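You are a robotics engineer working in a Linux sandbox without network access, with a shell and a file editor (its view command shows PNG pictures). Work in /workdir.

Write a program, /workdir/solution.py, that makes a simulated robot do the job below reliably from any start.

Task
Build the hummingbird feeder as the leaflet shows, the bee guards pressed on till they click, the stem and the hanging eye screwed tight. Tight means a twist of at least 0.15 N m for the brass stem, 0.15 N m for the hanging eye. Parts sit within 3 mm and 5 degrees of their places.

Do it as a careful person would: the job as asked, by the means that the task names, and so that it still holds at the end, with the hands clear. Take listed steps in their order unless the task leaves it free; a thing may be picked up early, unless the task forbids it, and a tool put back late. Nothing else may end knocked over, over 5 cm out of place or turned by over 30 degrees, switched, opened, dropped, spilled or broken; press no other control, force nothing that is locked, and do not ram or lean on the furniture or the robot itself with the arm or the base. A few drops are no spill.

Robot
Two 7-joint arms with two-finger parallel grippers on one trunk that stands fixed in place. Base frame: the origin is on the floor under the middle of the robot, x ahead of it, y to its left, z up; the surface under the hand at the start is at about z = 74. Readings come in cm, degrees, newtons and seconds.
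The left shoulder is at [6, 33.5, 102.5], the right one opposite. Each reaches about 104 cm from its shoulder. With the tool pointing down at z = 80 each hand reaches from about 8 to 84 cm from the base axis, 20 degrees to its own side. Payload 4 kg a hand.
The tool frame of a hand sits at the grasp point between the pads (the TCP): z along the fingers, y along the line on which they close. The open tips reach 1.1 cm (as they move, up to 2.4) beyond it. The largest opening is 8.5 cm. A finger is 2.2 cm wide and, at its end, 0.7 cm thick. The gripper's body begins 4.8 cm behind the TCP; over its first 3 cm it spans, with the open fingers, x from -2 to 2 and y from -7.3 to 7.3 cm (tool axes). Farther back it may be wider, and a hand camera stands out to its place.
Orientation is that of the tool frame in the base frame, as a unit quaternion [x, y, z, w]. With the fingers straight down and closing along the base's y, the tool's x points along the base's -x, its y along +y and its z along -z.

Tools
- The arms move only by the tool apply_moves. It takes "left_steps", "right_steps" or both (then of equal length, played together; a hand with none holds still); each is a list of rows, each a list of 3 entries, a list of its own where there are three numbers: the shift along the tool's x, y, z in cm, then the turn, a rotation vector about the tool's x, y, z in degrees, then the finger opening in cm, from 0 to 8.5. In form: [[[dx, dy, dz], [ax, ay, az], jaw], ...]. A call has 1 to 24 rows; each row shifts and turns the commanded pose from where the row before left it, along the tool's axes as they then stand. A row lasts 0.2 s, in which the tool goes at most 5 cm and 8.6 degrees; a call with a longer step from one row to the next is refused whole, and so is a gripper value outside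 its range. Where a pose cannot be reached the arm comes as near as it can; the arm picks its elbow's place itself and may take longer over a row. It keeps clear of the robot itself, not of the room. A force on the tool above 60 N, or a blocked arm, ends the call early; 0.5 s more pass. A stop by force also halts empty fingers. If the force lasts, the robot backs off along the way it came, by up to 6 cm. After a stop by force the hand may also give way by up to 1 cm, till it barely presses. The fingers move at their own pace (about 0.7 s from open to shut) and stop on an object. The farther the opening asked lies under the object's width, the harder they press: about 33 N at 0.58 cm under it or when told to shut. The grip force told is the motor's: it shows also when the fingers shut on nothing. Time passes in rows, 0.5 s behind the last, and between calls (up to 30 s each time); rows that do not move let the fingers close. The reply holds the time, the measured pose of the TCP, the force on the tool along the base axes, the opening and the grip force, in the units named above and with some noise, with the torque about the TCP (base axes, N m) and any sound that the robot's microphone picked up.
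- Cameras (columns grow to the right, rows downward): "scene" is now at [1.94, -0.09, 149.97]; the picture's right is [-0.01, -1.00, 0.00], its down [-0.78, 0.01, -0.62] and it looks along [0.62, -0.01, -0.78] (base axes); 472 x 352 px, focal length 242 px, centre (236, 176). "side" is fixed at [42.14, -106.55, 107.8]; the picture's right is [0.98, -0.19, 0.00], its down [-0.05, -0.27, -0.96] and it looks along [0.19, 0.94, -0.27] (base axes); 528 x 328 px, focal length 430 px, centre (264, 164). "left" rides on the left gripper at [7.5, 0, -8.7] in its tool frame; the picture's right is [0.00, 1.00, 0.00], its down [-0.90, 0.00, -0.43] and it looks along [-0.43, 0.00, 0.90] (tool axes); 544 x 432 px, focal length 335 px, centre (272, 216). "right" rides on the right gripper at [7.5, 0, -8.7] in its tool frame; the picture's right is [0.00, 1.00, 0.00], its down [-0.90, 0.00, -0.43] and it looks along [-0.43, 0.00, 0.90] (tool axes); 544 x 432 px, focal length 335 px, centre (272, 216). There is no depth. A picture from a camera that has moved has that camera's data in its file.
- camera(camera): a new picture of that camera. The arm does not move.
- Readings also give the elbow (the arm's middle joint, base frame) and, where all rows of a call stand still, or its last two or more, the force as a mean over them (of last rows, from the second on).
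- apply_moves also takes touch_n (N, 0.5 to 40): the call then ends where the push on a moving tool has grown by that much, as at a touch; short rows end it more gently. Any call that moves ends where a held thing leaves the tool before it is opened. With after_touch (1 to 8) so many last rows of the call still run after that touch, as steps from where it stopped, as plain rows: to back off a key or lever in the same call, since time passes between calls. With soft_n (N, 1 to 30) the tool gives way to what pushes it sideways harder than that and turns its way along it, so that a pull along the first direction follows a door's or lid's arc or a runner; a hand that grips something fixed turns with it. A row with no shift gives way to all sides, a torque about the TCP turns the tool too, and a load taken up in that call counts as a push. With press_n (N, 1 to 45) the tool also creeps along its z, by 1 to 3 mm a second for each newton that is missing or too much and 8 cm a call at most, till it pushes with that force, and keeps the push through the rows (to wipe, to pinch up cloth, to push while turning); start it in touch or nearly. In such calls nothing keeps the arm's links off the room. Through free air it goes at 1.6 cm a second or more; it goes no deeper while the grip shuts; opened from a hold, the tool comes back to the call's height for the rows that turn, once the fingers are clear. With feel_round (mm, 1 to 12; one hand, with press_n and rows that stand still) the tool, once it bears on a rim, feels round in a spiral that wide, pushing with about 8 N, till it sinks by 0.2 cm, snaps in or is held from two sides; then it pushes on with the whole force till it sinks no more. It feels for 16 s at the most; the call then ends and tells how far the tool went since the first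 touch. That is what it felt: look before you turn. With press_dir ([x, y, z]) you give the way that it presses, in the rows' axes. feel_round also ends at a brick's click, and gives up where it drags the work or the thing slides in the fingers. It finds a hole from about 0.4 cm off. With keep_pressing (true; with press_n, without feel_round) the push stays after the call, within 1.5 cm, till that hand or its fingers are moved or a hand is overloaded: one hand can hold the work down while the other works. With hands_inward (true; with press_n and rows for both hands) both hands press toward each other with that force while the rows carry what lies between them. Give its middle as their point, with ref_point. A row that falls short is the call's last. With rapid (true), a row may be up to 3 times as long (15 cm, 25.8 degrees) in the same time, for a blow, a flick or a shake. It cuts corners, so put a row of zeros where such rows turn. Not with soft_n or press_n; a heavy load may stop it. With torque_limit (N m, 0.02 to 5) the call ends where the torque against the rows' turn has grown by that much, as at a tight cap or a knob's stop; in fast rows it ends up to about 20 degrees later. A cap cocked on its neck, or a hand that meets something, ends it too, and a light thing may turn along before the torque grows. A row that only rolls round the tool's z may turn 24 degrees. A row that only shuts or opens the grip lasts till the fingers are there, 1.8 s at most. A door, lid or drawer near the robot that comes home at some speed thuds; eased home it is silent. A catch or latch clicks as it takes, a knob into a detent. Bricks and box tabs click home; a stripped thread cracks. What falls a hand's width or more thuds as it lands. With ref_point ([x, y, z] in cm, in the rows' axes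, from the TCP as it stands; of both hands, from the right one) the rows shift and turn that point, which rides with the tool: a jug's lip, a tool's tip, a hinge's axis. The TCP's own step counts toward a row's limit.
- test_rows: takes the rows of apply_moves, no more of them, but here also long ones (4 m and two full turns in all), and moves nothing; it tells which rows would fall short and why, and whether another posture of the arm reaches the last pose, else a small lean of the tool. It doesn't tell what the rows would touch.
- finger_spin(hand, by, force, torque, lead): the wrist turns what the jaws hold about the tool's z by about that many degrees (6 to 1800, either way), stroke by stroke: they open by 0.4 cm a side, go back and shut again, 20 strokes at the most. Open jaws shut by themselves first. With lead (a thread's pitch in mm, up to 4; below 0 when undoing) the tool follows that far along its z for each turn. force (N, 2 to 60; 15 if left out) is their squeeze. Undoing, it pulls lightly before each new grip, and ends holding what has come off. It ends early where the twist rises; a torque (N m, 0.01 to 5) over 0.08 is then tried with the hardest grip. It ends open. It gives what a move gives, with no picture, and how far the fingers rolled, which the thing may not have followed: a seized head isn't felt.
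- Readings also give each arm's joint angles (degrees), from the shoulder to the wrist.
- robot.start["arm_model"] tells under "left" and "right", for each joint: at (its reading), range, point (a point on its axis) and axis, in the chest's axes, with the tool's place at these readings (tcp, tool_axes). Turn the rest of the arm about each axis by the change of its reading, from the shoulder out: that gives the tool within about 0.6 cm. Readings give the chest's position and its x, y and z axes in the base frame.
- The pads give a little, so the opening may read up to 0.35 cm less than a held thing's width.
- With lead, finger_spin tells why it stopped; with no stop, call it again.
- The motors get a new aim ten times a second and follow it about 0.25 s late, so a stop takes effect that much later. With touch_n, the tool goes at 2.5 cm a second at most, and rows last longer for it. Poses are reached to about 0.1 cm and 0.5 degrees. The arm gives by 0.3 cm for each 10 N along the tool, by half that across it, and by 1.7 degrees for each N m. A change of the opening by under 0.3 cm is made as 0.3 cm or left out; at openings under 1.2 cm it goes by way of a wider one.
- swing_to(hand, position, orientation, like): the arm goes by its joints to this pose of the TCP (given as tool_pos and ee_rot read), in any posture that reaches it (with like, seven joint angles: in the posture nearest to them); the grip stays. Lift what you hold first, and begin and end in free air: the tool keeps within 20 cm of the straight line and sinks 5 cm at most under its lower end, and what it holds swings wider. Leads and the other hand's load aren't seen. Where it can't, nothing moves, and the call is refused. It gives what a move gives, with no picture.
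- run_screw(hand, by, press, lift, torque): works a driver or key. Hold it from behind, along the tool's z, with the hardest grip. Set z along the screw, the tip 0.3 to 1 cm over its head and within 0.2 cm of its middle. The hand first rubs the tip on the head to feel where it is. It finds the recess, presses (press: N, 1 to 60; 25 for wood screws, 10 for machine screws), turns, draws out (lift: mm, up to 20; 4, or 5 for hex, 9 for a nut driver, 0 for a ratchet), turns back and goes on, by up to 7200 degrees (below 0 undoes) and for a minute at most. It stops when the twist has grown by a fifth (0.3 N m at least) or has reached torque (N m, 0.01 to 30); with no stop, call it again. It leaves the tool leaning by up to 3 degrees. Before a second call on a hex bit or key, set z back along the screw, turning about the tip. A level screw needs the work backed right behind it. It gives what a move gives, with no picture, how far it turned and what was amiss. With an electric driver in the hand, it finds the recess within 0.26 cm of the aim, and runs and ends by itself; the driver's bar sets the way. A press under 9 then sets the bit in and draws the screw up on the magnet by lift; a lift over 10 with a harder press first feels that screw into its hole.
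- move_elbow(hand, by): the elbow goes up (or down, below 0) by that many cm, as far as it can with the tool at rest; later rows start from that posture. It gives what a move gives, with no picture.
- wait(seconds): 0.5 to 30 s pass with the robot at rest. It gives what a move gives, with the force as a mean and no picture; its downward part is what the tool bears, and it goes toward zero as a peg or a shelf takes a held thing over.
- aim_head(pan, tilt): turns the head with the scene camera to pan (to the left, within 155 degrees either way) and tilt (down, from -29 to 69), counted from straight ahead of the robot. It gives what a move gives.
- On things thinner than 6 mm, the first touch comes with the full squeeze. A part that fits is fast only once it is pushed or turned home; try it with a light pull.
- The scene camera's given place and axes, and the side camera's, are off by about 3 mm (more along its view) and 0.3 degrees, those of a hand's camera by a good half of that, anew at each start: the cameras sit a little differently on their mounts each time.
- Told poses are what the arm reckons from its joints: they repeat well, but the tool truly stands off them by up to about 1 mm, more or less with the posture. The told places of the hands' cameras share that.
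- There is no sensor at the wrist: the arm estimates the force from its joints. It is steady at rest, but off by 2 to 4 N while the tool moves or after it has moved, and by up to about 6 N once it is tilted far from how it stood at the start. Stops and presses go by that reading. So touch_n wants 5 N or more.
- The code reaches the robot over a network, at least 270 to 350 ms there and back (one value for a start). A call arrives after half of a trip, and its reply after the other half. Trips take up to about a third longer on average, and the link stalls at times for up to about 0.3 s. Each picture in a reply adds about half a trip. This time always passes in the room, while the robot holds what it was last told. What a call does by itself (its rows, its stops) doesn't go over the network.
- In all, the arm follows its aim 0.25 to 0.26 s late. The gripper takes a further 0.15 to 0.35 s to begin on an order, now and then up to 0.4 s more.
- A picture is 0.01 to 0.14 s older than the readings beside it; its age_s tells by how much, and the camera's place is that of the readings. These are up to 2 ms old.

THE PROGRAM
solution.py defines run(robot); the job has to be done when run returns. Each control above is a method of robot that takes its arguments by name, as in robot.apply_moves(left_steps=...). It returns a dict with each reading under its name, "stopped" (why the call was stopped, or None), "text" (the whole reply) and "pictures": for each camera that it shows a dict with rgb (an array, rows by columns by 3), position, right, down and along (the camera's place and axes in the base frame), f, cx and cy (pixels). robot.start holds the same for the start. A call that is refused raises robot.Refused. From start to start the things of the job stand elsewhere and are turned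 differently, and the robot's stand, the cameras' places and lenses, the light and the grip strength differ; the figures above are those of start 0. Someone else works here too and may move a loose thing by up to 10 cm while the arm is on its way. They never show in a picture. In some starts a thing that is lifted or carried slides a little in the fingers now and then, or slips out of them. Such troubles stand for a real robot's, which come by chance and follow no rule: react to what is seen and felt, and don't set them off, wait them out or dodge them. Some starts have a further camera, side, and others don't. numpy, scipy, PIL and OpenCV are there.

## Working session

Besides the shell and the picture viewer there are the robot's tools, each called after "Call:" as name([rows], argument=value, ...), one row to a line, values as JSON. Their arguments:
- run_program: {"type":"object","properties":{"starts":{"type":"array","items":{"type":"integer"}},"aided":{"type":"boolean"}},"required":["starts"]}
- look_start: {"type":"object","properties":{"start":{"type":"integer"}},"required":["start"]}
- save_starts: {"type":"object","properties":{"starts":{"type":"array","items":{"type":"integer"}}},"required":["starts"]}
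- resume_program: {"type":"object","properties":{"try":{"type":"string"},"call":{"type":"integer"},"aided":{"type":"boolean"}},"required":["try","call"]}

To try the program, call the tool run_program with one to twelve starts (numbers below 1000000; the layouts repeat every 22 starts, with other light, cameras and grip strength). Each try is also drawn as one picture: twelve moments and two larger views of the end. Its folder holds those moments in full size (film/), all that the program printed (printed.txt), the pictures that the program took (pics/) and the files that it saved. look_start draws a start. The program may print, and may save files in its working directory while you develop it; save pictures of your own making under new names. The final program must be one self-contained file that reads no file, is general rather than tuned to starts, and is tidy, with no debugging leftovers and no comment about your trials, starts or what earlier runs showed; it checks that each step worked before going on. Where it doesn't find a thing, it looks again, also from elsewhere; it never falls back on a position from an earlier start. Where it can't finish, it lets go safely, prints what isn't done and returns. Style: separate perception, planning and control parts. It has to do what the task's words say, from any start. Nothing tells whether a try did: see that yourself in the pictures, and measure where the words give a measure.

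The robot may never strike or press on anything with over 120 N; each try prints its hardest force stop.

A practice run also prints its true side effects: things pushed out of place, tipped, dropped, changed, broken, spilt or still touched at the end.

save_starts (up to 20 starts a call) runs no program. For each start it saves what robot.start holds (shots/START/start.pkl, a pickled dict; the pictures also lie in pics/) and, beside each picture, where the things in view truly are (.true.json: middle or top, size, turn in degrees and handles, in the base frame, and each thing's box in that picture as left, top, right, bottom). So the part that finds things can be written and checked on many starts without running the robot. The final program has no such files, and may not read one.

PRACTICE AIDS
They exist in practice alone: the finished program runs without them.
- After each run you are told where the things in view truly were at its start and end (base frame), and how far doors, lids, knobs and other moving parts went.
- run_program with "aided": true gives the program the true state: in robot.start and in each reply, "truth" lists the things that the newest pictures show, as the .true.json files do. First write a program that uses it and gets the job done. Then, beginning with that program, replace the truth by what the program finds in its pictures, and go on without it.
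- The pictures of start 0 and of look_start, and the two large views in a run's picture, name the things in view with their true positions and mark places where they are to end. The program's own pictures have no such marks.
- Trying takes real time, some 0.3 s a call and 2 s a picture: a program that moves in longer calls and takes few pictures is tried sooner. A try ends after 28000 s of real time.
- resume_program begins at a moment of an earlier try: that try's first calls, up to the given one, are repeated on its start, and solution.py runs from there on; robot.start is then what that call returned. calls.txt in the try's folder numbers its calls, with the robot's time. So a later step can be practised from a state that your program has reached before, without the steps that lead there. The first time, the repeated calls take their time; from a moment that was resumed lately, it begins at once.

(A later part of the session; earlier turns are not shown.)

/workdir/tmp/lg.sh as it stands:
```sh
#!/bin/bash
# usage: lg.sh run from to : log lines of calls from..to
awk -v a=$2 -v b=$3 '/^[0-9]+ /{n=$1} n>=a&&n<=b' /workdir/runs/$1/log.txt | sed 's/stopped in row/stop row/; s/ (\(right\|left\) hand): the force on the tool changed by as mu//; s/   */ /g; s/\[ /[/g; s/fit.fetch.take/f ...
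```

Call:
run_program(starts=[13,14,15,16,17,18,19,20], aided=true)

```text
start 13: the program ran to its end; ended at 1848 s after 764 calls; force stops 0; side effects: none; picture: runs/027_start13/film.png
truly, at the start (base frame, cm): nectar dish middle [61.3, -7.8, 77.2], turned -15.0 degrees; perch ring middle [60.2, 14.9, 74.8], turned -92.0 degrees; feeder cover middle [65.4, -27.6, 75.4], turned -88.0 degrees; flower middle [37.4, -37.4, 74.6], turned 143.0 degrees; flower middle [73.2, -50.8, 74.6], turned 137.0 degrees; flower middle [73.5, -44.3, 74.6], turned -109.0 degrees; flower middle [49.6, -27.4, 74.6], turned -119.0 degrees; flower middle [81.8, -35.2, 74.6], turned 138.0 degrees; ant moat middle [64.2, 34.7, 75.4], turned -124.0 degrees; bee guard middle [78.4, -46.2, 74.8], turned -4.0 degrees; bee guard middle [48.7, -19.3, 74.8], turned 136.0 degrees; bee guard middle [62.7, -58.2, 74.8], turned -92.0 degrees; bee guard middle [62.2, -41.2, 74.8], turned -121.0 degrees; bee guard middle [89.5, -35.1, 74.8], turned 72.0 degrees; brass stem middle [79.4, 19.7, 75.0], turned 108.0 degrees; hanging eye middle [42.5, 27.7, 74.8], turned 119.0 degrees
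truly, at the end (base frame, cm): nectar dish middle [48.1, -3.4, 77.2], turned 101.0 degrees; perch ring middle [48.2, -3.4, 76.3], turned -18.0 degrees; feeder cover middle [48.1, -3.4, 78.3], turned 47.0 degrees; flower middle [47.1, 1.6, 78.4], turned -90.0 degrees; flower middle [51.8, -6.9, 78.4], turned 163.0 degrees; flower middle [52.5, -0.9, 78.4], turned 68.0 degrees; flower middle [43.0, -2.8, 78.4], turned 22.0 degrees; flower middle [45.9, -8.0, 78.4], turned 2.0 degrees; ant moat middle [48.1, -3.3, 86.4], turned 50.0 degrees; bee guard middle [45.9, -8.0, 79.8], turned 99.0 degrees; bee guard middle [43.0, -2.7, 79.8], turned -111.0 degrees; bee guard middle [52.6, -1.0, 79.8], turned -176.0 degrees; bee guard middle [47.1, 1.6, 79.8], turned 74.0 degrees; bee guard middle [51.8, -6.9, 79.8], turned -86.0 degrees; brass stem middle [48.1, -3.4, 84.1], turned -44.0 degrees; hanging eye middle [48.1, -3.4, 90.4], turned -58.0 degrees
151 The brass stem took a twist of 0.23 N m.
157 The brass stem took a twist of 0.03 N m.
170 Trouble: TEST drop of the flower.
228 Trouble: TEST drop of the flower.
277 Trouble: TEST drop of the flower.
307 Trouble: TEST drop of the guard.
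325 Trouble: the bee guard has slid in the fingers.
326 Trouble: the bee guard slipped out of the fingers.
344 Trouble: the bee guard has slid in the fingers.
375 Trouble: the bee guard has slid in the fingers.
404 Trouble: the fingers missed the bee guard.
498 Trouble: the bee guard isn't seen on its place.
597 Trouble: TEST drop of the guard.
646 Trouble: TEST drop of the moat.
756 The hanging eye took a twist of 0.42 N m.
759 The feeder is built.
764 calls, 1848 s robot, 1884 s real

start 14: the program ran to its end; ended at 3152 s after 1162 calls; force stops 0; side effects: none; picture: runs/027_start14/film.png
truly, at the start (base frame, cm): nectar dish middle [69.9, 8.8, 77.2], turned 25.0 degrees; perch ring middle [49.0, 36.3, 74.8], turned -125.0 degrees; feeder cover middle [69.6, -12.5, 75.4], turned 95.0 degrees; flower middle [53.7, 11.5, 74.6], turned 132.0 degrees; flower middle [57.9, -29.8, 74.6], turned 88.0 degrees; flower middle [70.0, -35.3, 74.6], turned -150.0 degrees; flower middle [48.7, -8.7, 74.6], turned 77.0 degrees; flower middle [71.1, -28.6, 74.6], turned 139.0 degrees; ant moat middle [74.2, 31.4, 75.4], turned -75.0 degrees; bee guard middle [78.3, -39.1, 74.8], turned -169.0 degrees; bee guard middle [65.2, -28.9, 74.8], turned -54.0 degrees; bee guard middle [89.4, -23.3, 74.8], turned 123.0 degrees; bee guard middle [53.0, -5.9, 74.8], turned -96.0 degrees; bee guard middle [83.1, -24.7, 74.8], turned -116.0 degrees; brass stem middle [51.1, 59.7, 75.0], turned -154.0 degrees; hanging eye middle [64.8, 61.7, 74.8], turned 173.0 degrees
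truly, at the end (base frame, cm): nectar dish middle [45.3, 12.7, 77.2], turned 56.0 degrees; perch ring middle [45.4, 12.9, 76.3], turned -165.0 degrees; feeder cover middle [45.3, 12.8, 78.3], turned -171.0 degrees; flower middle [42.9, 8.2, 78.4], turned 36.0 degrees; flower middle [40.3, 13.5, 78.4], turned -36.0 degrees; flower middle [49.8, 15.1, 78.4], turned 98.0 degrees; flower middle [44.5, 17.8, 78.4], turned 26.0 degrees; flower middle [48.9, 9.2, 78.4], turned 68.0 degrees; ant moat middle [45.4, 12.7, 86.4], turned 50.0 degrees; bee guard middle [48.9, 9.1, 79.8], turned 117.0 degrees; bee guard middle [44.5, 17.8, 79.8], turned 122.0 degrees; bee guard middle [42.9, 8.2, 79.8], turned 175.0 degrees; bee guard middle [40.2, 13.6, 79.8], turned 124.0 degrees; bee guard middle [49.8, 15.1, 79.8], turned 110.0 degrees; brass stem middle [45.3, 12.7, 84.1], turned -135.0 degrees; hanging eye middle [45.3, 12.7, 90.4], turned -35.0 degrees
64 Trouble: TEST drop of the cover.
82 Trouble: the fingers met something over the cover.
92 Trouble: the fingers met something over the cover.
105 Trouble: the cover slipped out of the fingers.
197 Trouble: no way to grip the stem's nut.
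272 Trouble: the brass stem doesn't come down on its thread.
343 Trouble: the brass stem doesn't come down on its thread.
391 Trouble: no way to grip the stem's nut.
449 Trouble: no way to grip the stem's nut.
489 Trouble: no way to grip the stem's nut.
572 The brass stem took a twist of 0.22 N m.
578 The brass stem took a twist of 0.06 N m.
591 Trouble: TEST drop of the flower.
619 Trouble: TEST drop of the flower.
682 Trouble: TEST drop of the flower.
771 Trouble: the bee guard doesn't go on.
843 Trouble: TEST drop of the guard.
872 Trouble: the bee guard has slid in the fingers.
918 Trouble: TEST drop of the guard.
945 Trouble: the bee guard has slid in the fingers.
973 Trouble: the bee guard has slid in the fingers.
1001 Trouble: the bee guard has slid in the fingers.
1043 Trouble: TEST drop of the moat.
1068 Trouble: the hanging eye slipped out of the fingers.
1153 The hanging eye took a twist of 0.40 N m.
1156 The feeder is built.
1162 calls, 3152 s robot, 3222 s real

start 15: the program ran to its end; ended at 1269 s after 491 calls; force stops 0; side effects: none; picture: runs/027_start15/film.png
truly, at the start (base frame, cm): nectar dish middle [55.4, -0.3, 77.2], turned -180.0 degrees; perch ring middle [59.2, 24.7, 74.8], turned 121.0 degrees; feeder cover middle [63.1, -20.6, 75.4], turned -81.0 degrees; flower middle [57.0, -48.9, 74.6], turned -96.0 degrees; flower middle [56.7, -36.7, 74.6], turned 53.0 degrees; flower middle [69.8, 1.4, 74.6], turned 171.0 degrees; flower middle [80.0, -47.2, 74.6], turned 135.0 degrees; flower middle [77.2, -27.6, 74.6], turned -62.0 degrees; ant moat middle [53.1, 49.1, 75.4], turned -115.0 degrees; bee guard middle [37.5, -18.0, 74.8], turned -164.0 degrees; bee guard middle [62.2, -50.2, 74.8], turned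 -148.0 degrees; bee guard middle [73.1, -33.6, 74.8], turned -131.0 degrees; bee guard middle [73.0, -40.4, 74.8], turned -25.0 degrees; bee guard middle [51.3, -19.2, 74.8], turned -179.0 degrees; brass stem middle [32.9, 28.0, 75.0], turned 122.0 degrees; hanging eye middle [77.2, 46.6, 74.8], turned -34.0 degrees
truly, at the end (base frame, cm): nectar dish middle [47.7, 1.1, 77.2], turned -154.0 degrees; perch ring middle [47.7, 1.1, 76.3], turned 127.0 degrees; feeder cover middle [47.7, 1.1, 78.3], turned -32.0 degrees; flower middle [47.3, 6.1, 78.4], turned 162.0 degrees; flower middle [42.7, 2.3, 78.4], turned -80.0 degrees; flower middle [51.0, -2.8, 78.4], turned 149.0 degrees; flower middle [52.4, 3.0, 78.4], turned -48.0 degrees; flower middle [45.0, -3.3, 78.4], turned 97.0 degrees; ant moat middle [47.7, 1.0, 86.4], turned 76.0 degrees; bee guard middle [47.3, 6.2, 79.8], turned 60.0 degrees; bee guard middle [52.4, 3.0, 79.8], turned 171.0 degrees; bee guard middle [45.0, -3.2, 79.8], turned 54.0 degrees; bee guard middle [51.0, -2.8, 79.8], turned -121.0 degrees; brass stem middle [47.7, 1.1, 84.1], turned -178.0 degrees; hanging eye middle [47.7, 1.1, 90.4], turned -70.0 degrees
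155 The brass stem took a twist of -0.14 N m.
161 The brass stem took a twist of 0.24 N m.
174 Trouble: TEST drop of the flower.
250 Trouble: no way to take the flower.
368 Trouble: TEST drop of the moat.
477 The hanging eye took a twist of 0.24 N m.
483 The hanging eye took a twist of 0.62 N m.
486 The feeder is built.
491 calls, 1269 s robot, 1548 s real

start 16: the program ran to its end; ended at 511 s after 211 calls; force stops 0; side effects: none; picture: runs/027_start16/film.png
truly, at the start (base frame, cm): nectar dish middle [62.9, 11.0, 77.2], turned 177.0 degrees; perch ring middle [66.8, 50.9, 74.8], turned 9.0 degrees; feeder cover middle [68.6, -8.6, 75.4], turned -101.0 degrees; flower middle [46.7, 13.5, 74.6], turned -78.0 degrees; flower middle [42.6, -10.0, 74.6], turned 116.0 degrees; flower middle [59.1, -32.3, 74.6], turned -73.0 degrees; flower middle [66.0, -30.8, 74.6], turned 110.0 degrees; flower middle [75.6, -27.0, 74.6], turned 0.0 degrees; ant moat middle [36.7, 49.2, 75.4], turned 166.0 degrees; bee guard middle [75.3, -36.9, 74.8], turned 131.0 degrees; bee guard middle [64.8, -35.4, 74.8], turned 131.0 degrees; bee guard middle [67.6, -20.5, 74.8], turned -72.0 degrees; bee guard middle [88.4, -17.6, 74.8], turned 60.0 degrees; bee guard middle [54.5, -32.1, 74.8], turned -53.0 degrees; brass stem middle [47.2, 27.1, 75.0], turned -101.0 degrees; hanging eye middle [48.9, 38.7, 74.8], turned 25.0 degrees
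truly, at the end (base frame, cm): nectar dish middle [48.0, -2.1, 77.2], turned 137.0 degrees; perch ring middle [47.8, -2.1, 76.3], turned 71.0 degrees; feeder cover middle [59.9, 3.4, 77.3], turned -91.0 degrees; flower middle [46.7, 13.5, 74.6], turned -78.0 degrees; flower middle [53.0, -22.9, 74.6], turned 77.0 degrees; flower middle [59.1, -32.3, 74.6], turned -73.0 degrees; flower middle [66.0, -30.8, 74.6], turned 110.0 degrees; flower middle [75.6, -27.0, 74.6], turned 0.0 degrees; ant moat middle [36.7, 49.2, 75.4], turned 166.0 degrees; bee guard middle [75.3, -36.9, 74.8], turned 131.0 degrees; bee guard middle [64.8, -35.4, 74.8], turned 131.0 degrees; bee guard middle [67.6, -20.5, 74.8], turned -72.0 degrees; bee guard middle [88.4, -17.6, 74.8], turned 60.0 degrees; bee guard middle [54.5, -32.1, 74.8], turned -53.0 degrees; brass stem middle [47.2, 27.1, 75.0], turned -101.0 degrees; hanging eye middle [48.9, 38.7, 74.8], turned 25.0 degrees
44 Trouble: the fingers met something over the nectar dish.
86 Trouble: TEST drop of the cover.
106 Trouble: the fingers met something over the cover.
123 Trouble: the fingers met something over the cover.
140 Trouble: the fingers met something over the cover.
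157 Trouble: the fingers met something over the cover.
174 Trouble: the fingers met something over the cover.
191 Trouble: the fingers met something over the cover.
208 Trouble: the fingers met something over the cover.
208 Not done: cover put on, brass stem screwed tight, flower put on, flower put on, flower put on, flower put on, flower put on, bee guard pressed on, bee guard pressed on, bee guard pressed on, bee guard pressed on, bee guard pressed on, ant moat put on, hanging eye screwed tight.
211 calls, 511 s robot, 355 s real

start 17: the program ran to its end; ended at 1352 s after 579 calls; force stops 1, the hardest at 66 N; side effects: none; picture: runs/027_start17/film.png
truly, at the start (base frame, cm): nectar dish middle [69.2, 3.4, 77.2], turned -91.0 degrees; perch ring middle [60.7, 31.0, 74.8], turned 105.0 degrees; feeder cover middle [74.0, -18.0, 75.4], turned -90.0 degrees; flower middle [60.6, -8.7, 74.6], turned -38.0 degrees; flower middle [78.7, 15.4, 74.6], turned 160.0 degrees; flower middle [56.2, 8.3, 74.6], turned -75.0 degrees; flower middle [70.7, -35.3, 74.6], turned 1.0 degrees; flower middle [95.2, -27.7, 74.6], turned -20.0 degrees; ant moat middle [81.5, 33.5, 75.4], turned 48.0 degrees; bee guard middle [66.1, -7.4, 74.8], turned -44.0 degrees; bee guard middle [48.5, -14.6, 74.8], turned 153.0 degrees; bee guard middle [53.9, -26.1, 74.8], turned 23.0 degrees; bee guard middle [60.4, -26.4, 74.8], turned -77.0 degrees; brass stem middle [71.3, 52.0, 75.0], turned -170.0 degrees; hanging eye middle [59.6, 51.4, 74.8], turned -44.0 degrees
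truly, at the end (base frame, cm): nectar dish middle [63.9, 22.9, 77.2], turned 100.0 degrees; perch ring middle [63.8, 23.0, 76.3], turned 104.0 degrees; feeder cover middle [63.9, 22.9, 78.3], turned -177.0 degrees; flower middle [68.6, 24.7, 78.4], turned 2.0 degrees; flower middle [59.0, 24.2, 78.4], turned -170.0 degrees; flower middle [63.7, 28.0, 78.4], turned -30.0 degrees; flower middle [67.0, 18.9, 78.4], turned 33.0 degrees; flower middle [61.1, 18.7, 78.4], turned 152.0 degrees; ant moat middle [81.5, 33.5, 75.4], turned 48.0 degrees; bee guard middle [68.6, 24.7, 79.8], turned 10.0 degrees; bee guard middle [72.7, -43.7, 74.8], turned -138.0 degrees; bee guard middle [57.9, 7.8, 74.9], turned 157.0 degrees; bee guard middle [53.9, -26.1, 74.8], turned 23.0 degrees; bee guard middle [60.4, -26.4, 74.8], turned -77.0 degrees; brass stem middle [63.9, 22.9, 84.1], turned 67.0 degrees; hanging eye middle [59.6, 51.4, 74.8], turned -44.0 degrees
48 Trouble: TEST drop of the ring.
79 Trouble: the feeder isn't where it was.
198 The brass stem took a twist of 0.25 N m.
204 The brass stem took a twist of 0.28 N m.
246 Trouble: TEST drop of the flower.
265 Trouble: the fingers missed the flower.
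284 Trouble: the fingers missed the flower.
353 Trouble: TEST drop of the flower.
383 Trouble: TEST drop of the guard.
411 Trouble: the bee guard has slid in the fingers.
479 Trouble: TEST drop of the guard.
508 Trouble: the bee guard isn't where it was.
526 Trouble: the bee guard slipped out of the fingers.
537 Trouble: the feeder isn't to be seen.
547 Trouble: the feeder isn't to be seen.
557 Trouble: the feeder isn't to be seen.
567 Trouble: the feeder isn't to be seen.
577 Trouble: the feeder isn't to be seen.
577 Not done: bee guard pressed on, bee guard pressed on, bee guard pressed on, bee guard pressed on, ant moat put on, hanging eye screwed tight.
579 calls, 1352 s robot, 1170 s real

start 18: the program ran to its end; ended at 493 s after 210 calls; force stops 0; side effects: none; picture: runs/027_start18/film.png
truly, at the start (base frame, cm): nectar dish middle [66.3, 10.9, 77.2], turned -113.0 degrees; perch ring middle [51.4, 36.3, 74.8], turned -85.0 degrees; feeder cover middle [69.0, -11.0, 75.4], turned -85.0 degrees; flower middle [45.2, 2.6, 74.6], turned 47.0 degrees; flower middle [83.9, -23.3, 74.6], turned -109.0 degrees; flower middle [44.6, -21.1, 74.6], turned 14.0 degrees; flower middle [56.2, -46.4, 74.6], turned 157.0 degrees; flower middle [46.6, -5.9, 74.6], turned 11.0 degrees; ant moat middle [75.3, 27.7, 75.4], turned -68.0 degrees; bee guard middle [65.5, -33.5, 74.8], turned 91.0 degrees; bee guard middle [54.2, -15.5, 74.8], turned 66.0 degrees; bee guard middle [44.7, -11.1, 74.8], turned -97.0 degrees; bee guard middle [66.2, -24.5, 74.8], turned 30.0 degrees; bee guard middle [47.3, -32.5, 74.8], turned -132.0 degrees; brass stem middle [80.0, 54.3, 75.0], turned 4.0 degrees; hanging eye middle [88.1, 35.3, 74.8], turned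 -34.0 degrees
truly, at the end (base frame, cm): nectar dish middle [53.1, 7.1, 77.2], turned -133.0 degrees; perch ring middle [53.1, 7.2, 76.3], turned -57.0 degrees; feeder cover middle [51.9, -6.0, 77.3], turned -64.0 degrees; flower middle [33.0, -1.0, 74.6], turned 27.0 degrees; flower middle [83.9, -23.3, 74.6], turned -109.0 degrees; flower middle [44.6, -21.1, 74.6], turned 14.0 degrees; flower middle [56.2, -46.4, 74.6], turned 157.0 degrees; flower middle [46.6, -5.9, 74.6], turned 11.0 degrees; ant moat middle [75.3, 27.7, 75.4], turned -68.0 degrees; bee guard middle [65.5, -33.5, 74.8], turned 91.0 degrees; bee guard middle [54.2, -15.5, 74.8], turned 66.0 degrees; bee guard middle [43.7, -11.8, 74.8], turned -109.0 degrees; bee guard middle [66.2, -24.5, 74.8], turned 30.0 degrees; bee guard middle [47.3, -32.5, 74.8], turned -132.0 degrees; brass stem middle [80.0, 54.3, 75.0], turned 4.0 degrees; hanging eye middle [88.1, 35.3, 74.8], turned -34.0 degrees
59 Trouble: TEST drop of the ring.
88 Trouble: TEST drop of the cover.
105 Trouble: the fingers met something over the cover.
122 Trouble: the fingers met something over the cover.
139 Trouble: the fingers met something over the cover.
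156 Trouble: the fingers met something over the cover.
173 Trouble: the fingers met something over the cover.
190 Trouble: the fingers met something over the cover.
207 Trouble: the fingers met something over the cover.
207 Not done: cover put on, brass stem screwed tight, flower put on, flower put on, flower put on, flower put on, flower put on, bee guard pressed on, bee guard pressed on, bee guard pressed on, bee guard pressed on, bee guard pressed on, ant moat put on, hanging eye screwed tight.
210 calls, 493 s robot, 347 s real

start 19: the program ran to its end; ended at 1034 s after 413 calls; force stops 0; side effects: none; picture: runs/027_start19/film.png
truly, at the start (base frame, cm): nectar dish middle [72.3, 13.1, 77.2], turned 74.0 degrees; perch ring middle [57.2, 43.1, 74.8], turned -179.0 degrees; feeder cover middle [46.0, -14.9, 75.4], turned -112.0 degrees; flower middle [76.9, -22.3, 74.6], turned -38.0 degrees; flower middle [55.9, 14.9, 74.6], turned 3.0 degrees; flower middle [71.2, -33.0, 74.6], turned -43.0 degrees; flower middle [57.3, 5.3, 74.6], turned -87.0 degrees; flower middle [61.9, -33.7, 74.6], turned -173.0 degrees; ant moat middle [88.0, 51.3, 75.4], turned -55.0 degrees; bee guard middle [71.4, -23.9, 74.8], turned 118.0 degrees; bee guard middle [64.3, -14.8, 74.8], turned 24.0 degrees; bee guard middle [43.7, 11.2, 74.8], turned -106.0 degrees; bee guard middle [56.0, -1.4, 74.8], turned 122.0 degrees; bee guard middle [74.1, -14.7, 74.8], turned -40.0 degrees; brass stem middle [59.3, 62.7, 75.0], turned -35.0 degrees; hanging eye middle [56.6, 26.4, 74.8], turned -161.0 degrees
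truly, at the end (base frame, cm): nectar dish middle [42.9, 6.6, 77.2], turned 46.0 degrees; perch ring middle [42.9, 6.5, 76.3], turned -59.0 degrees; feeder cover middle [42.9, 6.6, 78.3], turned -92.0 degrees; flower middle [76.9, -22.3, 74.6], turned -38.0 degrees; flower middle [55.9, 14.8, 74.6], turned 1.0 degrees; flower middle [71.2, -33.0, 74.6], turned -43.0 degrees; flower middle [49.8, 0.8, 76.7], turned -131.0 degrees; flower middle [61.9, -33.7, 74.6], turned -173.0 degrees; ant moat middle [88.0, 51.3, 75.4], turned -55.0 degrees; bee guard middle [71.4, -23.9, 74.8], turned 118.0 degrees; bee guard middle [64.3, -14.8, 74.8], turned 24.0 degrees; bee guard middle [49.2, 25.1, 74.8], turned -106.0 degrees; bee guard middle [56.0, -1.4, 74.8], turned 122.0 degrees; brass stem middle [42.9, 6.6, 84.1], turned -84.0 degrees; hanging eye middle [56.7, 26.5, 74.8], turned -160.0 degrees
59 Trouble: the fingers missed the perch ring.
73 Trouble: TEST drop of the ring.
92 Trouble: the fingers missed the perch ring.
178 Trouble: TEST drop of the stem.
257 The brass stem took a twist of 0.28 N m.
263 The brass stem took a twist of 0.07 N m.
276 Trouble: TEST drop of the flower.
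295 Trouble: the fingers missed the flower.
314 Trouble: the fingers missed the flower.
333 Trouble: the fingers missed the flower.
352 Trouble: the fingers missed the flower.
371 Trouble: the fingers missed the flower.
390 Trouble: the fingers missed the flower.
409 Trouble: the fingers missed the flower.
409 Not done: flower put on, flower put on, flower put on, flower put on, flower put on, bee guard pressed on, bee guard pressed on, bee guard pressed on, bee guard pressed on, bee guard pressed on, ant moat put on, hanging eye screwed tight.
413 calls, 1034 s robot, 854 s real

start 20: the program ran to its end; ended at 1795 s after 791 calls; force stops 0; side effects: feeder flower3 is still touched; picture: runs/027_start20/film.png
truly, at the start (base frame, cm): nectar dish middle [46.0, -6.0, 77.2], turned 174.0 degrees; perch ring middle [51.1, 15.2, 74.8], turned 179.0 degrees; feeder cover middle [73.6, -22.0, 75.4], turned -84.0 degrees; flower middle [58.7, -29.4, 74.6], turned 46.0 degrees; flower middle [78.9, -49.1, 74.6], turned -99.0 degrees; flower middle [56.1, -44.8, 74.6], turned 50.0 degrees; flower middle [52.3, -34.1, 74.6], turned 108.0 degrees; flower middle [41.6, -27.3, 74.6], turned -145.0 degrees; ant moat middle [73.6, 1.8, 75.4], turned -111.0 degrees; bee guard middle [61.6, -41.7, 74.8], turned -161.0 degrees; bee guard middle [43.2, -49.6, 74.8], turned 20.0 degrees; bee guard middle [70.4, -39.1, 74.8], turned -97.0 degrees; bee guard middle [60.0, -5.3, 74.8], turned 11.0 degrees; bee guard middle [48.4, -56.7, 74.8], turned -152.0 degrees; brass stem middle [66.2, 31.7, 75.0], turned 8.0 degrees; hanging eye middle [57.9, 39.7, 74.8], turned -53.0 degrees
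truly, at the end (base frame, cm): nectar dish middle [46.3, -8.5, 77.2], turned 7.0 degrees; perch ring middle [46.3, -8.5, 76.3], turned 85.0 degrees; feeder cover middle [46.3, -8.5, 78.3], turned 157.0 degrees; flower middle [48.2, -3.8, 78.4], turned 79.0 degrees; flower middle [78.9, -49.1, 74.6], turned -99.0 degrees; flower middle [51.4, -8.9, 78.4], turned 118.0 degrees; flower middle [14.6, 6.1, 6.1], turned 132.0 degrees; flower middle [47.5, -13.4, 78.4], turned -153.0 degrees; ant moat middle [73.6, 1.8, 75.4], turned -111.0 degrees; bee guard middle [61.6, -41.7, 74.8], turned -161.0 degrees; bee guard middle [43.2, -49.6, 74.8], turned 20.0 degrees; bee guard middle [70.4, -39.1, 74.8], turned -97.0 degrees; bee guard middle [60.0, -5.3, 74.8], turned 11.0 degrees; bee guard middle [48.4, -56.7, 74.8], turned -152.0 degrees; brass stem middle [46.3, -8.5, 84.1], turned 39.0 degrees; hanging eye middle [57.9, 39.7, 74.8], turned -53.0 degrees
39 Trouble: TEST drop of the ring.
130 Trouble: no perch ring is to be seen.
219 Trouble: no perch ring is to be seen.
302 Trouble: TEST drop of the stem.
397 The brass stem took a twist of 0.20 N m.
403 The brass stem took a twist of -0.10 N m.
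416 Trouble: TEST drop of the flower.
460 Trouble: TEST drop of the flower.
478 Trouble: the fingers missed the flower.
497 Trouble: the fingers missed the flower.
516 Trouble: the fingers missed the flower.
535 Trouble: the fingers missed the flower.
654 Trouble: the fingers missed the flower.
673 Trouble: the fingers missed the flower.
692 Trouble: the fingers missed the flower.
711 Trouble: the fingers missed the flower.
730 Trouble: the fingers missed the flower.
749 Trouble: the fingers missed the flower.
768 Trouble: the fingers missed the flower.
787 Trouble: the fingers missed the flower.
787 Not done: flower put on, flower put on, bee guard pressed on, bee guard pressed on, bee guard pressed on, bee guard pressed on, bee guard pressed on, ant moat put on, hanging eye screwed tight.
791 calls, 1795 s robot, 1449 s real
```

```bash
cd /workdir; tmp/lg.sh 027_start16 30 46 190; echo ....; tmp/lg.sh 027_start16 84 108 190
```

```text
30 place_dish.take.travel.move._play 63s r 16 [42.58 -10.07 84.2 ] y-15 l0.3 w 4.82 F [0 1 1] M 0.02 q [-3 45 -56 105 45 55 92] 
31 place_dish.take.sight.look shot 12
 sight (0.1) flower [42.62 -10.08 74.6 ] t0 q0.97 true [42.6, -10.0, 74.6] yaw 116.0 err [0.02 -0.08]
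 plan_grasp (0.1) flower right fit 0.5 [42.62 -10.08 76.62] y-15 l0
32 place_dish.take.pinch.travel.move._play 66s r 7 [42.71 -10.03 79.17] y-15 l0.3 w 4.82 F [0 1 2] M 0.05 q [0 49 -50 107 50 49 88] 
33 place_dish.take.pinch.feel._play 68s r 5 [42.65 -9.96 76.71] y-15 l0.3 w 4.82 F [0 0 1] M 0.01 q [2 52 -48 108 53 46 86] 
34 place_dish.take.pinch.grip._play 70s r 2 [42.7 -9.98 76.72] y-15 l0.3 w 2.95 F [0 0 1] M 0.01 q [2 51 -48 108 53 46 86] 
35 place_dish.take.pinch.look shot 13
 measure_held (0.0) shift [0.01 -0.01 0. ] flower [42.66 -9.97 74.6 ] t0 q1.00 true [42.6, -9.9, 74.6] yaw 117.0 err [0.06 -0.07]
 plan_put_down (0.1) [52.99 -23.05 76.75] y-55 l0
36 place_dish.put_down.travel.move._play 73s r 11 [53.07 -22.97 78.23] y-55 l0.3 w 2.95 F [0 1 1] M -0.02 q [-13 50 -41 98 42 49 78] 
37 place_dish.put_down.feel._play 77s r 12 [53.07 -23.02 76.75] y-55 l0.1 w 2.95 F [-1 1 2] M -0.02 q [-12 52 -40 98 43 47 77] stop row 12
38 place_dish.put_down.let_go.grip._play 79s r 2 [53.07 -23.02 76.75] y-55 l0.1 w 4.75 F [-1 1 1] M -0.02 q [-12 52 -40 98 43 47 77] 
39 place_dish.put_down.rise.move._play 80s r 1 [53.04 -23.03 79.74] y-55 l0.3 w 4.75 F [0 1 0] M -0.03 q [-13 49 -42 97 41 50 79] 
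 plan_grasp (0.1) dish left fit 1.8 [62.92 10.95 78.04] y45 l0
40 place_dish.fetch.take.use.park.travel.move._play 83s r 12 [48.06 -46.08 97.9 ] y-90 l0.4 w 4.75 F [0 1 1] M 0.03 q [-47 28 -45 91 20 69 88] 
41 place_dish.fetch.take.travel.move._play 87s l 14 [62.93 10.98 90.01] y45 l0.4 w 3.38 F [-3 0 0] M 0.17 q [3 56 -47 59 39 79 92] 
42 place_dish.fetch.take.sight.look shot 14
 sight (0.1) dish [62.88 10.98 77.2 ] t0 q0.80 true [62.9, 11.0, 77.2] yaw 177.0 err [-0.02 -0.02]
 plan_grasp (0.1) dish left fit 0.4 [62.88 10.98 78.04] y45 l0
43 place_dish.fetch.take.pinch.travel.move._play 90s l 7 [62.92 10.97 83.79] y45 l0.3 w 3.38 F [-1 0 1] M 0.04 q [2 59 -45 64 40 71 90] 
44 place_dish.fetch.take.pinch.feel._play 93s l 12 [63.06 10.93 79.61] y45 l0.6 w 3.38 F [-1 0 3] M -0.02 q [2 62 -45 66 43 67 88] stop row 12c
>>> Trouble: the fingers met something over the nectar dish.
45 recover.free_hand.grip._play 95s l 2 [62.96 11.02 79.51] y45 l0.2 w 4.9 F [-1 0 0] M -0.04 q [2 62 -45 66 43 67 89] 
46 recover.free_hand.rise.move._play 97s l 5 [63. 10.87 87.61] y45 l0.2 w 4.93 F [-2 0 -1] M -0.01 q [2 57 -47 61 39 76 92] 
....
84 install.put_on.fetch.take.pinch.look shot 25
 measure_held (0.0) shift [-0.09 -0.11 -0. ] cover [68.61 -8.77 75.45] t0 q1.00 true [68.6, -8.6, 75.5] yaw -101.0 err [0.01 -0.17]
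 plan_seating (0.0) [48.04 -2.06 80.46] y-28 l0 port None
 plan_seating (0.0) [48.04 -2.06 80.46] y-28 l0 port None
85 install.put_on._line_up.line_up.travel.move._play 183s r 15 [57.75 5.4 86.9 ] y-31 l0.2 w 5.18 F [0 1 1] M 0.08 q [21 61 -44 51 38 79 94] 
86 install.put_on._line_up.line_up.travel.move._play.grip._play 185s r 2 [57.75 5.4 86.89] y-31 l0.2 w 0.0 F [0 1 1] M 0.08 q [21 61 -44 51 38 79 94] 
 DROPPED cover from [57.67 5.39 83.36] feeder [48.07 -2.07 74. ]
>>> Trouble: TEST drop of the cover.
87 recover.free_hand.grip._play 187s r 2 [57.75 5.4 86.89] y-31 l0.2 w 1.48 F [0 1 1] M 0.07 q [21 61 -44 51 38 79 94] 
88 recover.free_hand.rise.move._play 189s r 5 [57.71 5.48 94.91] y-31 l0.2 w 1.48 F [0 2 0] M -0.18 q [24 58 -45 42 36 90 97] 
89 recover.look_over.travel.move._play 191s r 3 [57.27 5.73 96.01] y-30 l0.2 w 8.53 F [1 2 1] M -0.01 q [24 57 -45 41 36 91 99] 
90 recover.look_over.look shot 26
91 recover.find_feeder.look_over.travel.move._play 194s r 8 [46.69 -1.26 100.05] y-30 l0.3 w 8.53 F [1 2 0] M -0.1 q [11 40 -52 73 31 82 89] 
92 recover.find_feeder.look_over.look shot 27
 follow (0.0) True [48.15 -2.15] spin -0.0 true [48.0, -2.1, 77.2] yaw 138.0 err [0.15 -0.05]
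93 install.retrieve.look_round.look_over.travel.move._play 201s r 24 [47.65 -5.32 97.28] y-171 l8.7 w 8.53 F [0 3 1] M 0.04 q [15 28 -21 86 3 63 -25] 
94 install.retrieve.look_round.look_over.travel.move._play 205s r 16 [48.23 -8.2 95.27] y90 l15.1 w 8.53 F [0 2 2] M 0.04 q [22 25 1 94 -17 57 -102] 
95 install.retrieve.look_round.look_over.look shot 28
 follow (0.0) True [48.13 -1.85] spin -0.0 true [48.0, -2.1, 77.2] yaw 138.0 err [0.13 0.25]
96 install.retrieve.look_round.look_over.travel.move._play 209s r 17 [54.23 -1.81 95.13] y180 l15.1 w 8.53 F [0 2 0] M 0.09 q [24 53 -16 44 4 97 -35] 
97 install.retrieve.look_round.look_over.look shot 29
 follow (0.0) True [47.92 -1.98] spin 0.0 true [48.0, -2.1, 77.2] yaw 138.0 err [-0.08 0.12]
98 install.retrieve.look_round.look_over.travel.move._play 214s r 17 [47.97 4.03 95.17] y-90 l15.1 w 8.53 F [1 1 0] M -0.1 q [36 50 -29 54 30 94 31] 
99 install.retrieve.look_round.look_over.look shot 30
 follow (0.0) True [47.97 -2.16] spin 0.0 true [48.0, -2.1, 77.2] yaw 138.0 err [-0.03 -0.06]
100 install.retrieve.look_round.look_over.travel.move._play 219s r 17 [41.97 -2.24 95.24] y0 l14.9 w 8.53 F [-1 2 1] M -0.06 q [11 31 -55 100 45 61 98] 
101 install.retrieve.look_round.look_over.look shot 31
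 follow (0.0) True [48.16 -2.08] spin 0.0 true [48.0, -2.1, 77.2] yaw 138.0 err [0.16 0.02]
 follow (0.0) True [48.08 -2.08] spin 0.0 true [48.0, -2.1, 77.2] yaw 138.0 err [0.08 0.02]
 find_ports (0.1) False spin 0.0 true [60.9, 1.4, 77.3] yaw -80.0 tilt 14 err [-12.82 -3.48]
 shows (0.1) cover False true [60.9, 1.4, 77.3] yaw -80.0 tilt 14 err [-12.82 -3.48]
 follow (0.0) True [48.13 -2.04] spin 0.0 true [48.0, -2.1, 77.2] yaw 138.0 err [0.13 0.06]
 find_ports (0.1) False spin 0.0 true [60.9, 1.4, 77.3] yaw -80.0 tilt 14 err [-12.77 -3.44]
 shows (0.1) cover False true [60.9, 1.4, 77.3] yaw -80.0 tilt 14 err [-12.77 -3.44]
 follow (0.0) True [48.06 -1.98] spin 0.0 true [48.0, -2.1, 77.2] yaw 138.0 err [0.06 0.12]
 find_ports (0.1) False spin 0.0 true [60.9, 1.4, 77.3] yaw -80.0 tilt 14 err [-12.84 -3.38]
 shows (0.1) cover False true [60.9, 1.4, 77.3] yaw -80.0 tilt 14 err [-12.84 -3.38]
 follow (0.0) True [48.01 -2.04] spin 0.0 true [48.0, -2.1, 77.2] yaw 138.0 err [0.01 0.06]
 find_ports (0.1) False spin 0.0 true [60.9, 1.4, 77.3] yaw -80.0 tilt 14 err [-12.89 -3.44]
 shows (0.1) cover False true [60.9, 1.4, 77.3] yaw -80.0 tilt 14 err [-12.89 -3.44]
 find_stray (0.5) cover [60.87 1.45 77.21] t13 q0.69 true [60.9, 1.4, 77.3] yaw -80.0 tilt 14 err [-0.03 0.05] bottom 74.00
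 plan_grasp (1.0) cover left rescue 2.2 [60.92 1.47 78.26] y30 l0
102 install.retrieve.rescue.use.park.travel.move._play 226s r 17 [48.07 -46. 98. ] y-90 l0.2 w 8.53 F [1 2 0] M -0.03 q [-44 26 -39 92 18 68 91] 
103 install.retrieve.rescue.pinch.travel.move._play 230s l 16 [61.04 1.51 83.85] y30 l0.0 w 4.25 F [-2 0 0] M 0.08 q [12 62 -47 57 42 75 98] 
104 install.retrieve.rescue.pinch.settle.move._play 231s l 1 [61.03 1.53 83.88] y30 l0.1 w 4.25 F [-2 0 1] M 0.09 q [12 62 -47 57 42 75 98] 
105 install.retrieve.rescue.pinch.settle.move._play 232s l 1 [60.89 1.52 83.99] y30 l0.1 w 4.25 F [-2 2 0] M 0.05 q [12 62 -47 57 42 75 99] 
106 install.retrieve.rescue.pinch.feel._play 236s l 12 [61.06 1.55 79.25] y30 l0.1 w 4.25 F [-2 -1 3] M 0.19 q [12 66 -45 59 43 71 98] stop row 12c
>>> Trouble: the fingers met something over the cover.
107 recover.free_hand.grip._play 237s l 2 [60.89 1.51 79.15] y30 l0.1 w 5.76 F [-1 -2 0] M 0.26 q [12 66 -45 59 43 70 97] 
108 recover.free_hand.rise.move._play 239s l 5 [60.94 1.48 87.32] y30 l0.1 w 5.76 F [-2 -1 0] M -0.2 q [13 60 -47 54 40 79 100] 
```

```bash
cd /workdir; grep -h -A0 "DROPPED" runs/027_start*/log.txt | cut -c1-120; grep -c "aim off" runs/027_start*/log.txt; grep -h "feel_round" runs/027_start*/log.txt | sed 's/q \[.*\]//; s/   */ /g' | cut -c1-230 | head -50
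```

```text
      DROPPED flower from [42.45 -9.51 81.32] feeder [49.7  -3.26 74.  ]
--
      DROPPED flower from [57.07 -1.23 83.38] feeder [49.59 -3.18 74.  ]
--
      DROPPED flower from [47.07  3.06 82.3 ] feeder [49.51 -3.06 74.  ]
--
      DROPPED guard from [45.55 -9.65 82.02] feeder [49.59 -3.18 74.  ]
--
      DROPPED guard from [41.4   0.31 91.77] feeder [44.85 -1.94 74.  ]
--
      DROPPED moat from [49.69  3.83 88.46] feeder [44.9  -1.95 74.  ]
--
      DROPPED cover from [52.88  7.38 82.11] feeder [41.01  2.95 74.  ]
--
      DROPPED flower from [50.44 10.24 80.15] feeder [39.05 13.57 74.  ]
--
      DROPPED flower from [41.96  6.99 82.1 ] feeder [38.97 13.51 74.  ]
--
      DROPPED flower from [47.93 11.74 93.51] feeder [46.07 13.13 74.  ]
--
      DROPPED guard from [51.12 14.33 83.7 ] feeder [44.9  12.97 74.  ]
--
      DROPPED guard from [48.44 20.02 83.19] feeder [44.62 13.35 74.  ]
--
      DROPPED moat from [44.86 16.29 93.25] feeder [44.74 13.29 74.  ]
--
      DROPPED flower from [59.2  -6.1  80.61] feeder [50.49 -0.86 74.  ]
--
      DROPPED moat from [49.71 -0.2  90.25] feeder [47.17 -1.8  74.  ]
--
      DROPPED cover from [57.67  5.39 83.36] feeder [48.07 -2.07 74.  ]
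--
      DROPPED ring from [45.37  0.53 87.55] feeder [45.06 -0.12 74.  ]
--
      DROPPED flower from [43.9   5.39 83.82] feeder [46.6 -1.7 74. ]
--
      DROPPED flower from [ 49.35 -12.54  81.01] feeder [46.57 -1.91 74.  ]
--
      DROPPED guard from [47.8  -9.42 82.98] feeder [46.69 -1.76 74.  ]
--
      DROPPED guard from [51.72  4.72 80.63] feeder [46.71 -1.83 74.  ]
--
      DROPPED ring from [51.19 27.89 79.47] feeder [53.07  7.11 74.  ]
--
      DROPPED cover from [48.87 -4.69 86.61] feeder [52.93  6.95 74.  ]
--
      DROPPED ring from [45.56 10.77 83.76] feeder [43.24  5.96 74.  ]
--
      DROPPED stem from [41.95  6.84 82.9 ] feeder [43.16  5.96 74.  ]
--
      DROPPED flower from [47.   -2.57 81.22] feeder [43.24  6.12 74.  ]
--
      DROPPED ring from [48.19  1.86 83.39] feeder [45.97 -6.04 74.  ]
--
      DROPPED stem from [48.25 -3.4  81.81] feeder [45.86 -6.12 74.  ]
--
      DROPPED flower from [ 43.21 -18.29  81.02] feeder [46.24 -8.63 74.  ]
--
      DROPPED flower from [ 40.33 -11.09  82.3 ] feeder [46.15 -8.34 74.  ]
runs/027_start13/log.txt:4
runs/027_start14/log.txt:3
runs/027_start15/log.txt:2
runs/027_start16/log.txt:0
runs/027_start17/log.txt:2
runs/027_start18/log.txt:0
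runs/027_start19/log.txt:0
runs/027_start20/log.txt:1
248 install.put_on.insert.feel_round._play 626s r 2 [53.63 -0.07 80.42] y-113 l0.1 w 2.99 F [3 3 2] M -0.06 | stopped in row 2 (right hand): it sank and bears again, or is held fro
264 install.put_on.insert.feel_round._play 658s r 2 [44.45 -3.49 80.42] y-176 l0.3 w 2.87 F [1 0 3] M 0.08 | stopped in row 2 (right hand): it sank and bears again, or is held fro
295 install.put_on.insert.feel_round._play 722s r 2 [47.75 1.38 80.44] y114 l0.3 w 2.99 F [2 2 1] M 0.11 | stopped in row 2 (right hand): it sank and bears again, or is held fro
457 install.put_on.insert.feel_round._play 1061s r 2 [53.6 -6.08 81.94] y-16 l0.3 w 1.6 F [2 2 2] M -0.22 | stopped in row 2 (right hand): it sank and bears again, or is held fro
708 install.put_on.insert.feel_round._play 1654s l 2 [45.18 -1.96 92.77] y148 l0.4 w 0.44 F [-2 1 7] M -0.12 
731 install.put_on.insert.feel_round._play 2156s r 2 [41.13 13.32 80.41] y-39 l0.3 w 2.88 F [1 1 5] M -0.07 
764 install.put_on.insert.feel_round._play 2236s r 2 [44.67 8.03 82.58] y-75 l0.1 w 1.59 F [4 0 8] M -0.15 
770 install.put_on.insert.feel_round._play 2260s r 2 [44.58 7.94 82.51] y-74 l0.1 w 1.59 F [ 4 -1 6] M -0.06 
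238 install.put_on.insert.feel_round._play 601s r 2 [46.46 -1.07 80.51] y154 l8.1 w 2.95 F [0 2 0] M 0.08 | stopped in row 2 (right hand): it sank and bears again, or is held fro
352 install.put_on.insert.feel_round._play 864s r 2 [41.95 -1.74 81.97] y147 l0.1 w 1.58 F [0 1 2] M 0.06 | stopped in row 2 (right hand): it sank and bears again, or is held fro
430 install.put_on.insert.feel_round._play 1063s l 2 [46.98 -1.61 92.6 ] y149 l0.1 w 0.43 F [-3 -3 8] M 0.05 
234 install.put_on.insert.feel_round._play 582s r 2 [51.57 -2.86 80.42] y-36 l0.3 w 2.92 F [-1 -2 2] M -0.13 | stopped in row 2 (right hand): it sank and bears again, or is held fro
371 install.put_on.insert.feel_round._play 888s r 2 [42.01 -3.68 80.41] y-20 l0.2 w 2.92 F [0 0 2] M -0.02 | stopped in row 2 (right hand): it sank and bears again, or is held fro
449 install.put_on.insert.feel_round._play 1034s r 2 [48.16 -3.63 80.44] y92 l0.7 w 3.0 F [ 0 -1 7] M -0.13 
```

```bash
cd /workdir; tmp/lg.sh 027_start17 479 530 175 | grep -v "look_round.look_over.travel\|follow (0\|shows (0"
```

```text
479 install.put_on._line_up.line_up.travel.move._play.grip._play 1116s l 2 [51.63 4.67 83.53] y26 l0.2 w 0.0 F [-1 1 -2] M -0.14 q [15 47 -30 83 26 57 102] 
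 DROPPED guard from [51.72 4.72 80.63] feeder [46.71 -1.83 74. ]
>>> Trouble: TEST drop of the guard.
480 recover.free_hand.grip._play 1118s l 2 [51.62 4.67 83.53] y26 l0.2 w 1.48 F [-1 1 -1] M -0.14 q [15 47 -30 83 26 57 102] 
481 recover.free_hand.rise.move._play 1120s l 5 [51.69 4.69 91.55] y26 l0.2 w 1.48 F [0 0 -1] M -0.07 q [14 41 -33 78 23 68 105] 
482 recover.look_over.travel.move._play 1121s l 3 [51.28 4.4 95.96] y30 l0.2 w 8.52 F [-1 1 -1] M -0.11 q [15 39 -33 73 20 74 103] 
483 recover.look_over.look shot 129
484 recover.find_feeder.look_over.travel.move._play 1124s l 8 [45.3 -2.69 99.98] y30 l0.2 w 8.52 F [-2 1 -2] M -0.19 q [24 36 -34 70 19 79 94] 
485 recover.find_feeder.look_over.look shot 130
487 install.retrieve.look_round.look_over.look shot 131
489 install.retrieve.look_round.look_over.look shot 132
491 install.retrieve.look_round.look_over.look shot 133
494 install.retrieve.look_round.look_over.look shot 134
 find_stray (0.7) guard [54.54 5.65 75.34] t1 q0.93 true [54.6, 5.7, 74.8] yaw 96.0 tilt 180 err [-0.06 -0.05] bottom 74.55
 plan_grasp (6.9) guard left rescue 8.3 [54.54 5.65 77.79] y135 l0
495 install.retrieve.rescue.pinch.travel.move._play 1164s l 22 [54.56 5.61 80.35] y135 l0.3 w 2.36 F [0 0 -1] M -0.13 q [26 48 -6 81 6 52 11] 
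496 install.retrieve.rescue.pinch.feel._play 1166s l 5 [54.57 5.61 77.78] y135 l0.2 w 2.36 F [0 1 0] M -0.1 q [26 50 -6 81 6 49 11] 
497 install.retrieve.rescue.pinch.grip._play 1167s l 2 [54.54 5.6 77.98] y135 l0.1 w 0.8 F [-1 1 3] M -0.17 q [26 50 -6 81 6 49 11] 
498 install.retrieve.rescue.pinch.look shot 135
 measure_held (0.0) None
 plan_put_down (0.1) [59.06 15. 77.43] y155 l0
499 install.retrieve.rescue.put_down.travel.move._play 1171s l 13 [59.13 14.93 79.01] y155 l0.4 w 0.8 F [-2 0 2] M -0.14 q [18 49 -1 80 2 50 5] 
500 install.retrieve.rescue.put_down.feel._play 1174s l 12 [59.17 15.18 77.66] y155 l0.5 w 0.76 F [0 3 0] M -0.1 q [18 50 -1 81 2 49 5] stop row 12c
501 install.retrieve.rescue.put_down.let_go.grip._play 1176s l 2 [59.08 14.84 77.84] y155 l0.3 w 2.4 F [-1 2 2] M -0.18 q [18 50 -1 81 2 49 5] 
502 install.retrieve.rescue.put_down.rise.move._play 1177s l 1 [59.13 15.09 80.52] y155 l0.4 w 2.4 F [-2 1 -2] M -0.07 q [18 48 -1 80 2 52 5] 
 plan_grasp (0.1) guard left fit 0.4 [59.12 15.19 77.08] y150 l0
503 install.put_on.fetch.take.travel.move._play 1179s l 3 [59.1 15.23 84.52] y150 l0.1 w 3.2 F [-1 0 -1] M -0.15 q [17 45 -3 78 3 57 10] 
504 install.put_on.fetch.take.sight.look shot 136
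505 install.put_on.fetch.take.sight.rise.move._play 1181s l 5 [59.09 15.19 91.56] y150 l0.2 w 8.52 F [-2 1 -2] M -0.15 q [16 40 -4 73 2 67 10] 
506 install.put_on.fetch.take.sight.look shot 137
507 install.put_on.fetch.take.sight.rise.move._play 1183s l 6 [59.13 15.15 100.52] y150 l0.2 w 8.52 F [-1 1 -1] M -0.26 q [17 36 -4 62 2 81 10] 
508 install.put_on.fetch.take.sight.look shot 138
>>> Trouble: the bee guard isn't where it was.
509 recover.look_over.travel.move._play 1186s l 7 [59.59 14.89 95.99] y150 l0.2 w 8.52 F [-2 1 0] M 0.01 q [17 39 -4 67 2 75 10] 
510 recover.look_over.look shot 139
511 recover.find_feeder.look_over.travel.move._play 1190s l 10 [47.71 -3.19 99.99] y120 l0.3 w 8.52 F [-1 1 -1] M -0.25 q [34 36 -12 65 7 80 14] 
512 recover.find_feeder.look_over.look shot 140
 centre_on_brass (0.0) no
514 install.retrieve.look_round.look_over.look shot 141
 centre_on_brass (0.0) no
516 install.retrieve.look_round.look_over.look shot 142
 centre_on_brass (0.0) no
518 install.retrieve.look_round.look_over.look shot 143
 centre_on_brass (0.0) no
521 install.retrieve.look_round.look_over.look shot 144
 centre_on_brass (0.0) no
 centre_on_brass (0.0) no
 centre_on_brass (0.0) no
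 centre_on_brass (0.0) no
 centre_on_brass (0.0) no
 centre_on_brass (0.0) no
 centre_on_brass (0.0) no
 centre_on_brass (0.0) no
 centre_on_brass (0.0) no
 centre_on_brass (0.0) no
 centre_on_brass (0.0) no
 centre_on_brass (0.0) no
 centre_on_brass (0.0) no
 centre_on_brass (0.0) no
 centre_on_brass (0.0) no
 centre_on_brass (0.0) no
 centre_on_brass (0.0) no
 find_stray (0.9) guard [53.33 4.6 85.63] t50 q0.74 true [58.8, 5.8, 81.4] yaw -4.0 tilt 9 err [-5.47 -1.2 ] bottom 84.50
 plan_grasp (1.0) guard left rescue 3.9 [53.91 5.24 87.49] y72 l41
522 install.retrieve.rescue.pinch.travel.move._play 1221s l 17 [53.87 5.25 90.35] y72 l41.4 w 3.0 F [-2 0 -2] M -0.09 q [-9 57 -41 69 -7 72 92] 
523 install.retrieve.rescue.pinch.feel._play 1223s l 6 [53.86 5.25 87.39] y72 l41.4 w 3.0 F [-4 1 -1] M 0.25 q [-9 60 -40 70 -6 69 93] 
524 install.retrieve.rescue.pinch.grip._play 1225s l 2 [53.87 5.24 87.5 ] y72 l41.4 w 1.76 F [-4 1 -1] M 0.28 q [-9 59 -40 70 -6 69 93] 
525 install.retrieve.rescue.pinch.look shot 145
 measure_held (0.0) shift [0.02 -0.01 0. ] guard [53.32 4.6 85.63] t50 q1.00 true [58.8, 5.9, 81.4] yaw -4.0 tilt 9 err [-5.48 -1.3 ]
 plan_put_down (0.2) [63.28 25.79 77.02] y92 l41
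526 install.retrieve.rescue.put_down.travel.move._play 1230s l 21 [64. 24.61 83.5 ] y89 l43.2 w 0.84 F [-3 1 2] M 0.17 q [-28 65 -37 64 -9 68 101] stops so far: 1, the hardest
>>> Trouble: the bee guard slipped out of the fingers.
527 recover.free_hand.grip._play 1233s l 2 [64.02 24.66 83.6 ] y89 l43.5 w 2.36 F [-3 1 -2] M 0.12 q [-28 65 -38 65 -9 68 102] stops so far: 1, the hardest at 66 N
528 recover.free_hand.rise.move._play 1235s l 5 [63.95 24.46 91.1 ] y89 l43.5 w 2.36 F [-3 2 -4] M 0.09 q [-27 60 -38 60 -10 77 96] stops so far: 1, the hardest at 66 N
529 recover.look_over.travel.move._play 1238s l 12 [63.78 23.97 95.79] y60 l0.5 w 8.52 F [-1 1 -1] M -0.06 q [-4 45 -28 60 19 80 100] stops so far: 1, the hardest at 66 N
530 recover.look_over.look shot 146
```

```bash
cd /workdir; python3 tmp/sv.py 027_start17 131 135 136 141 143 145
```

```text
(no output)
```

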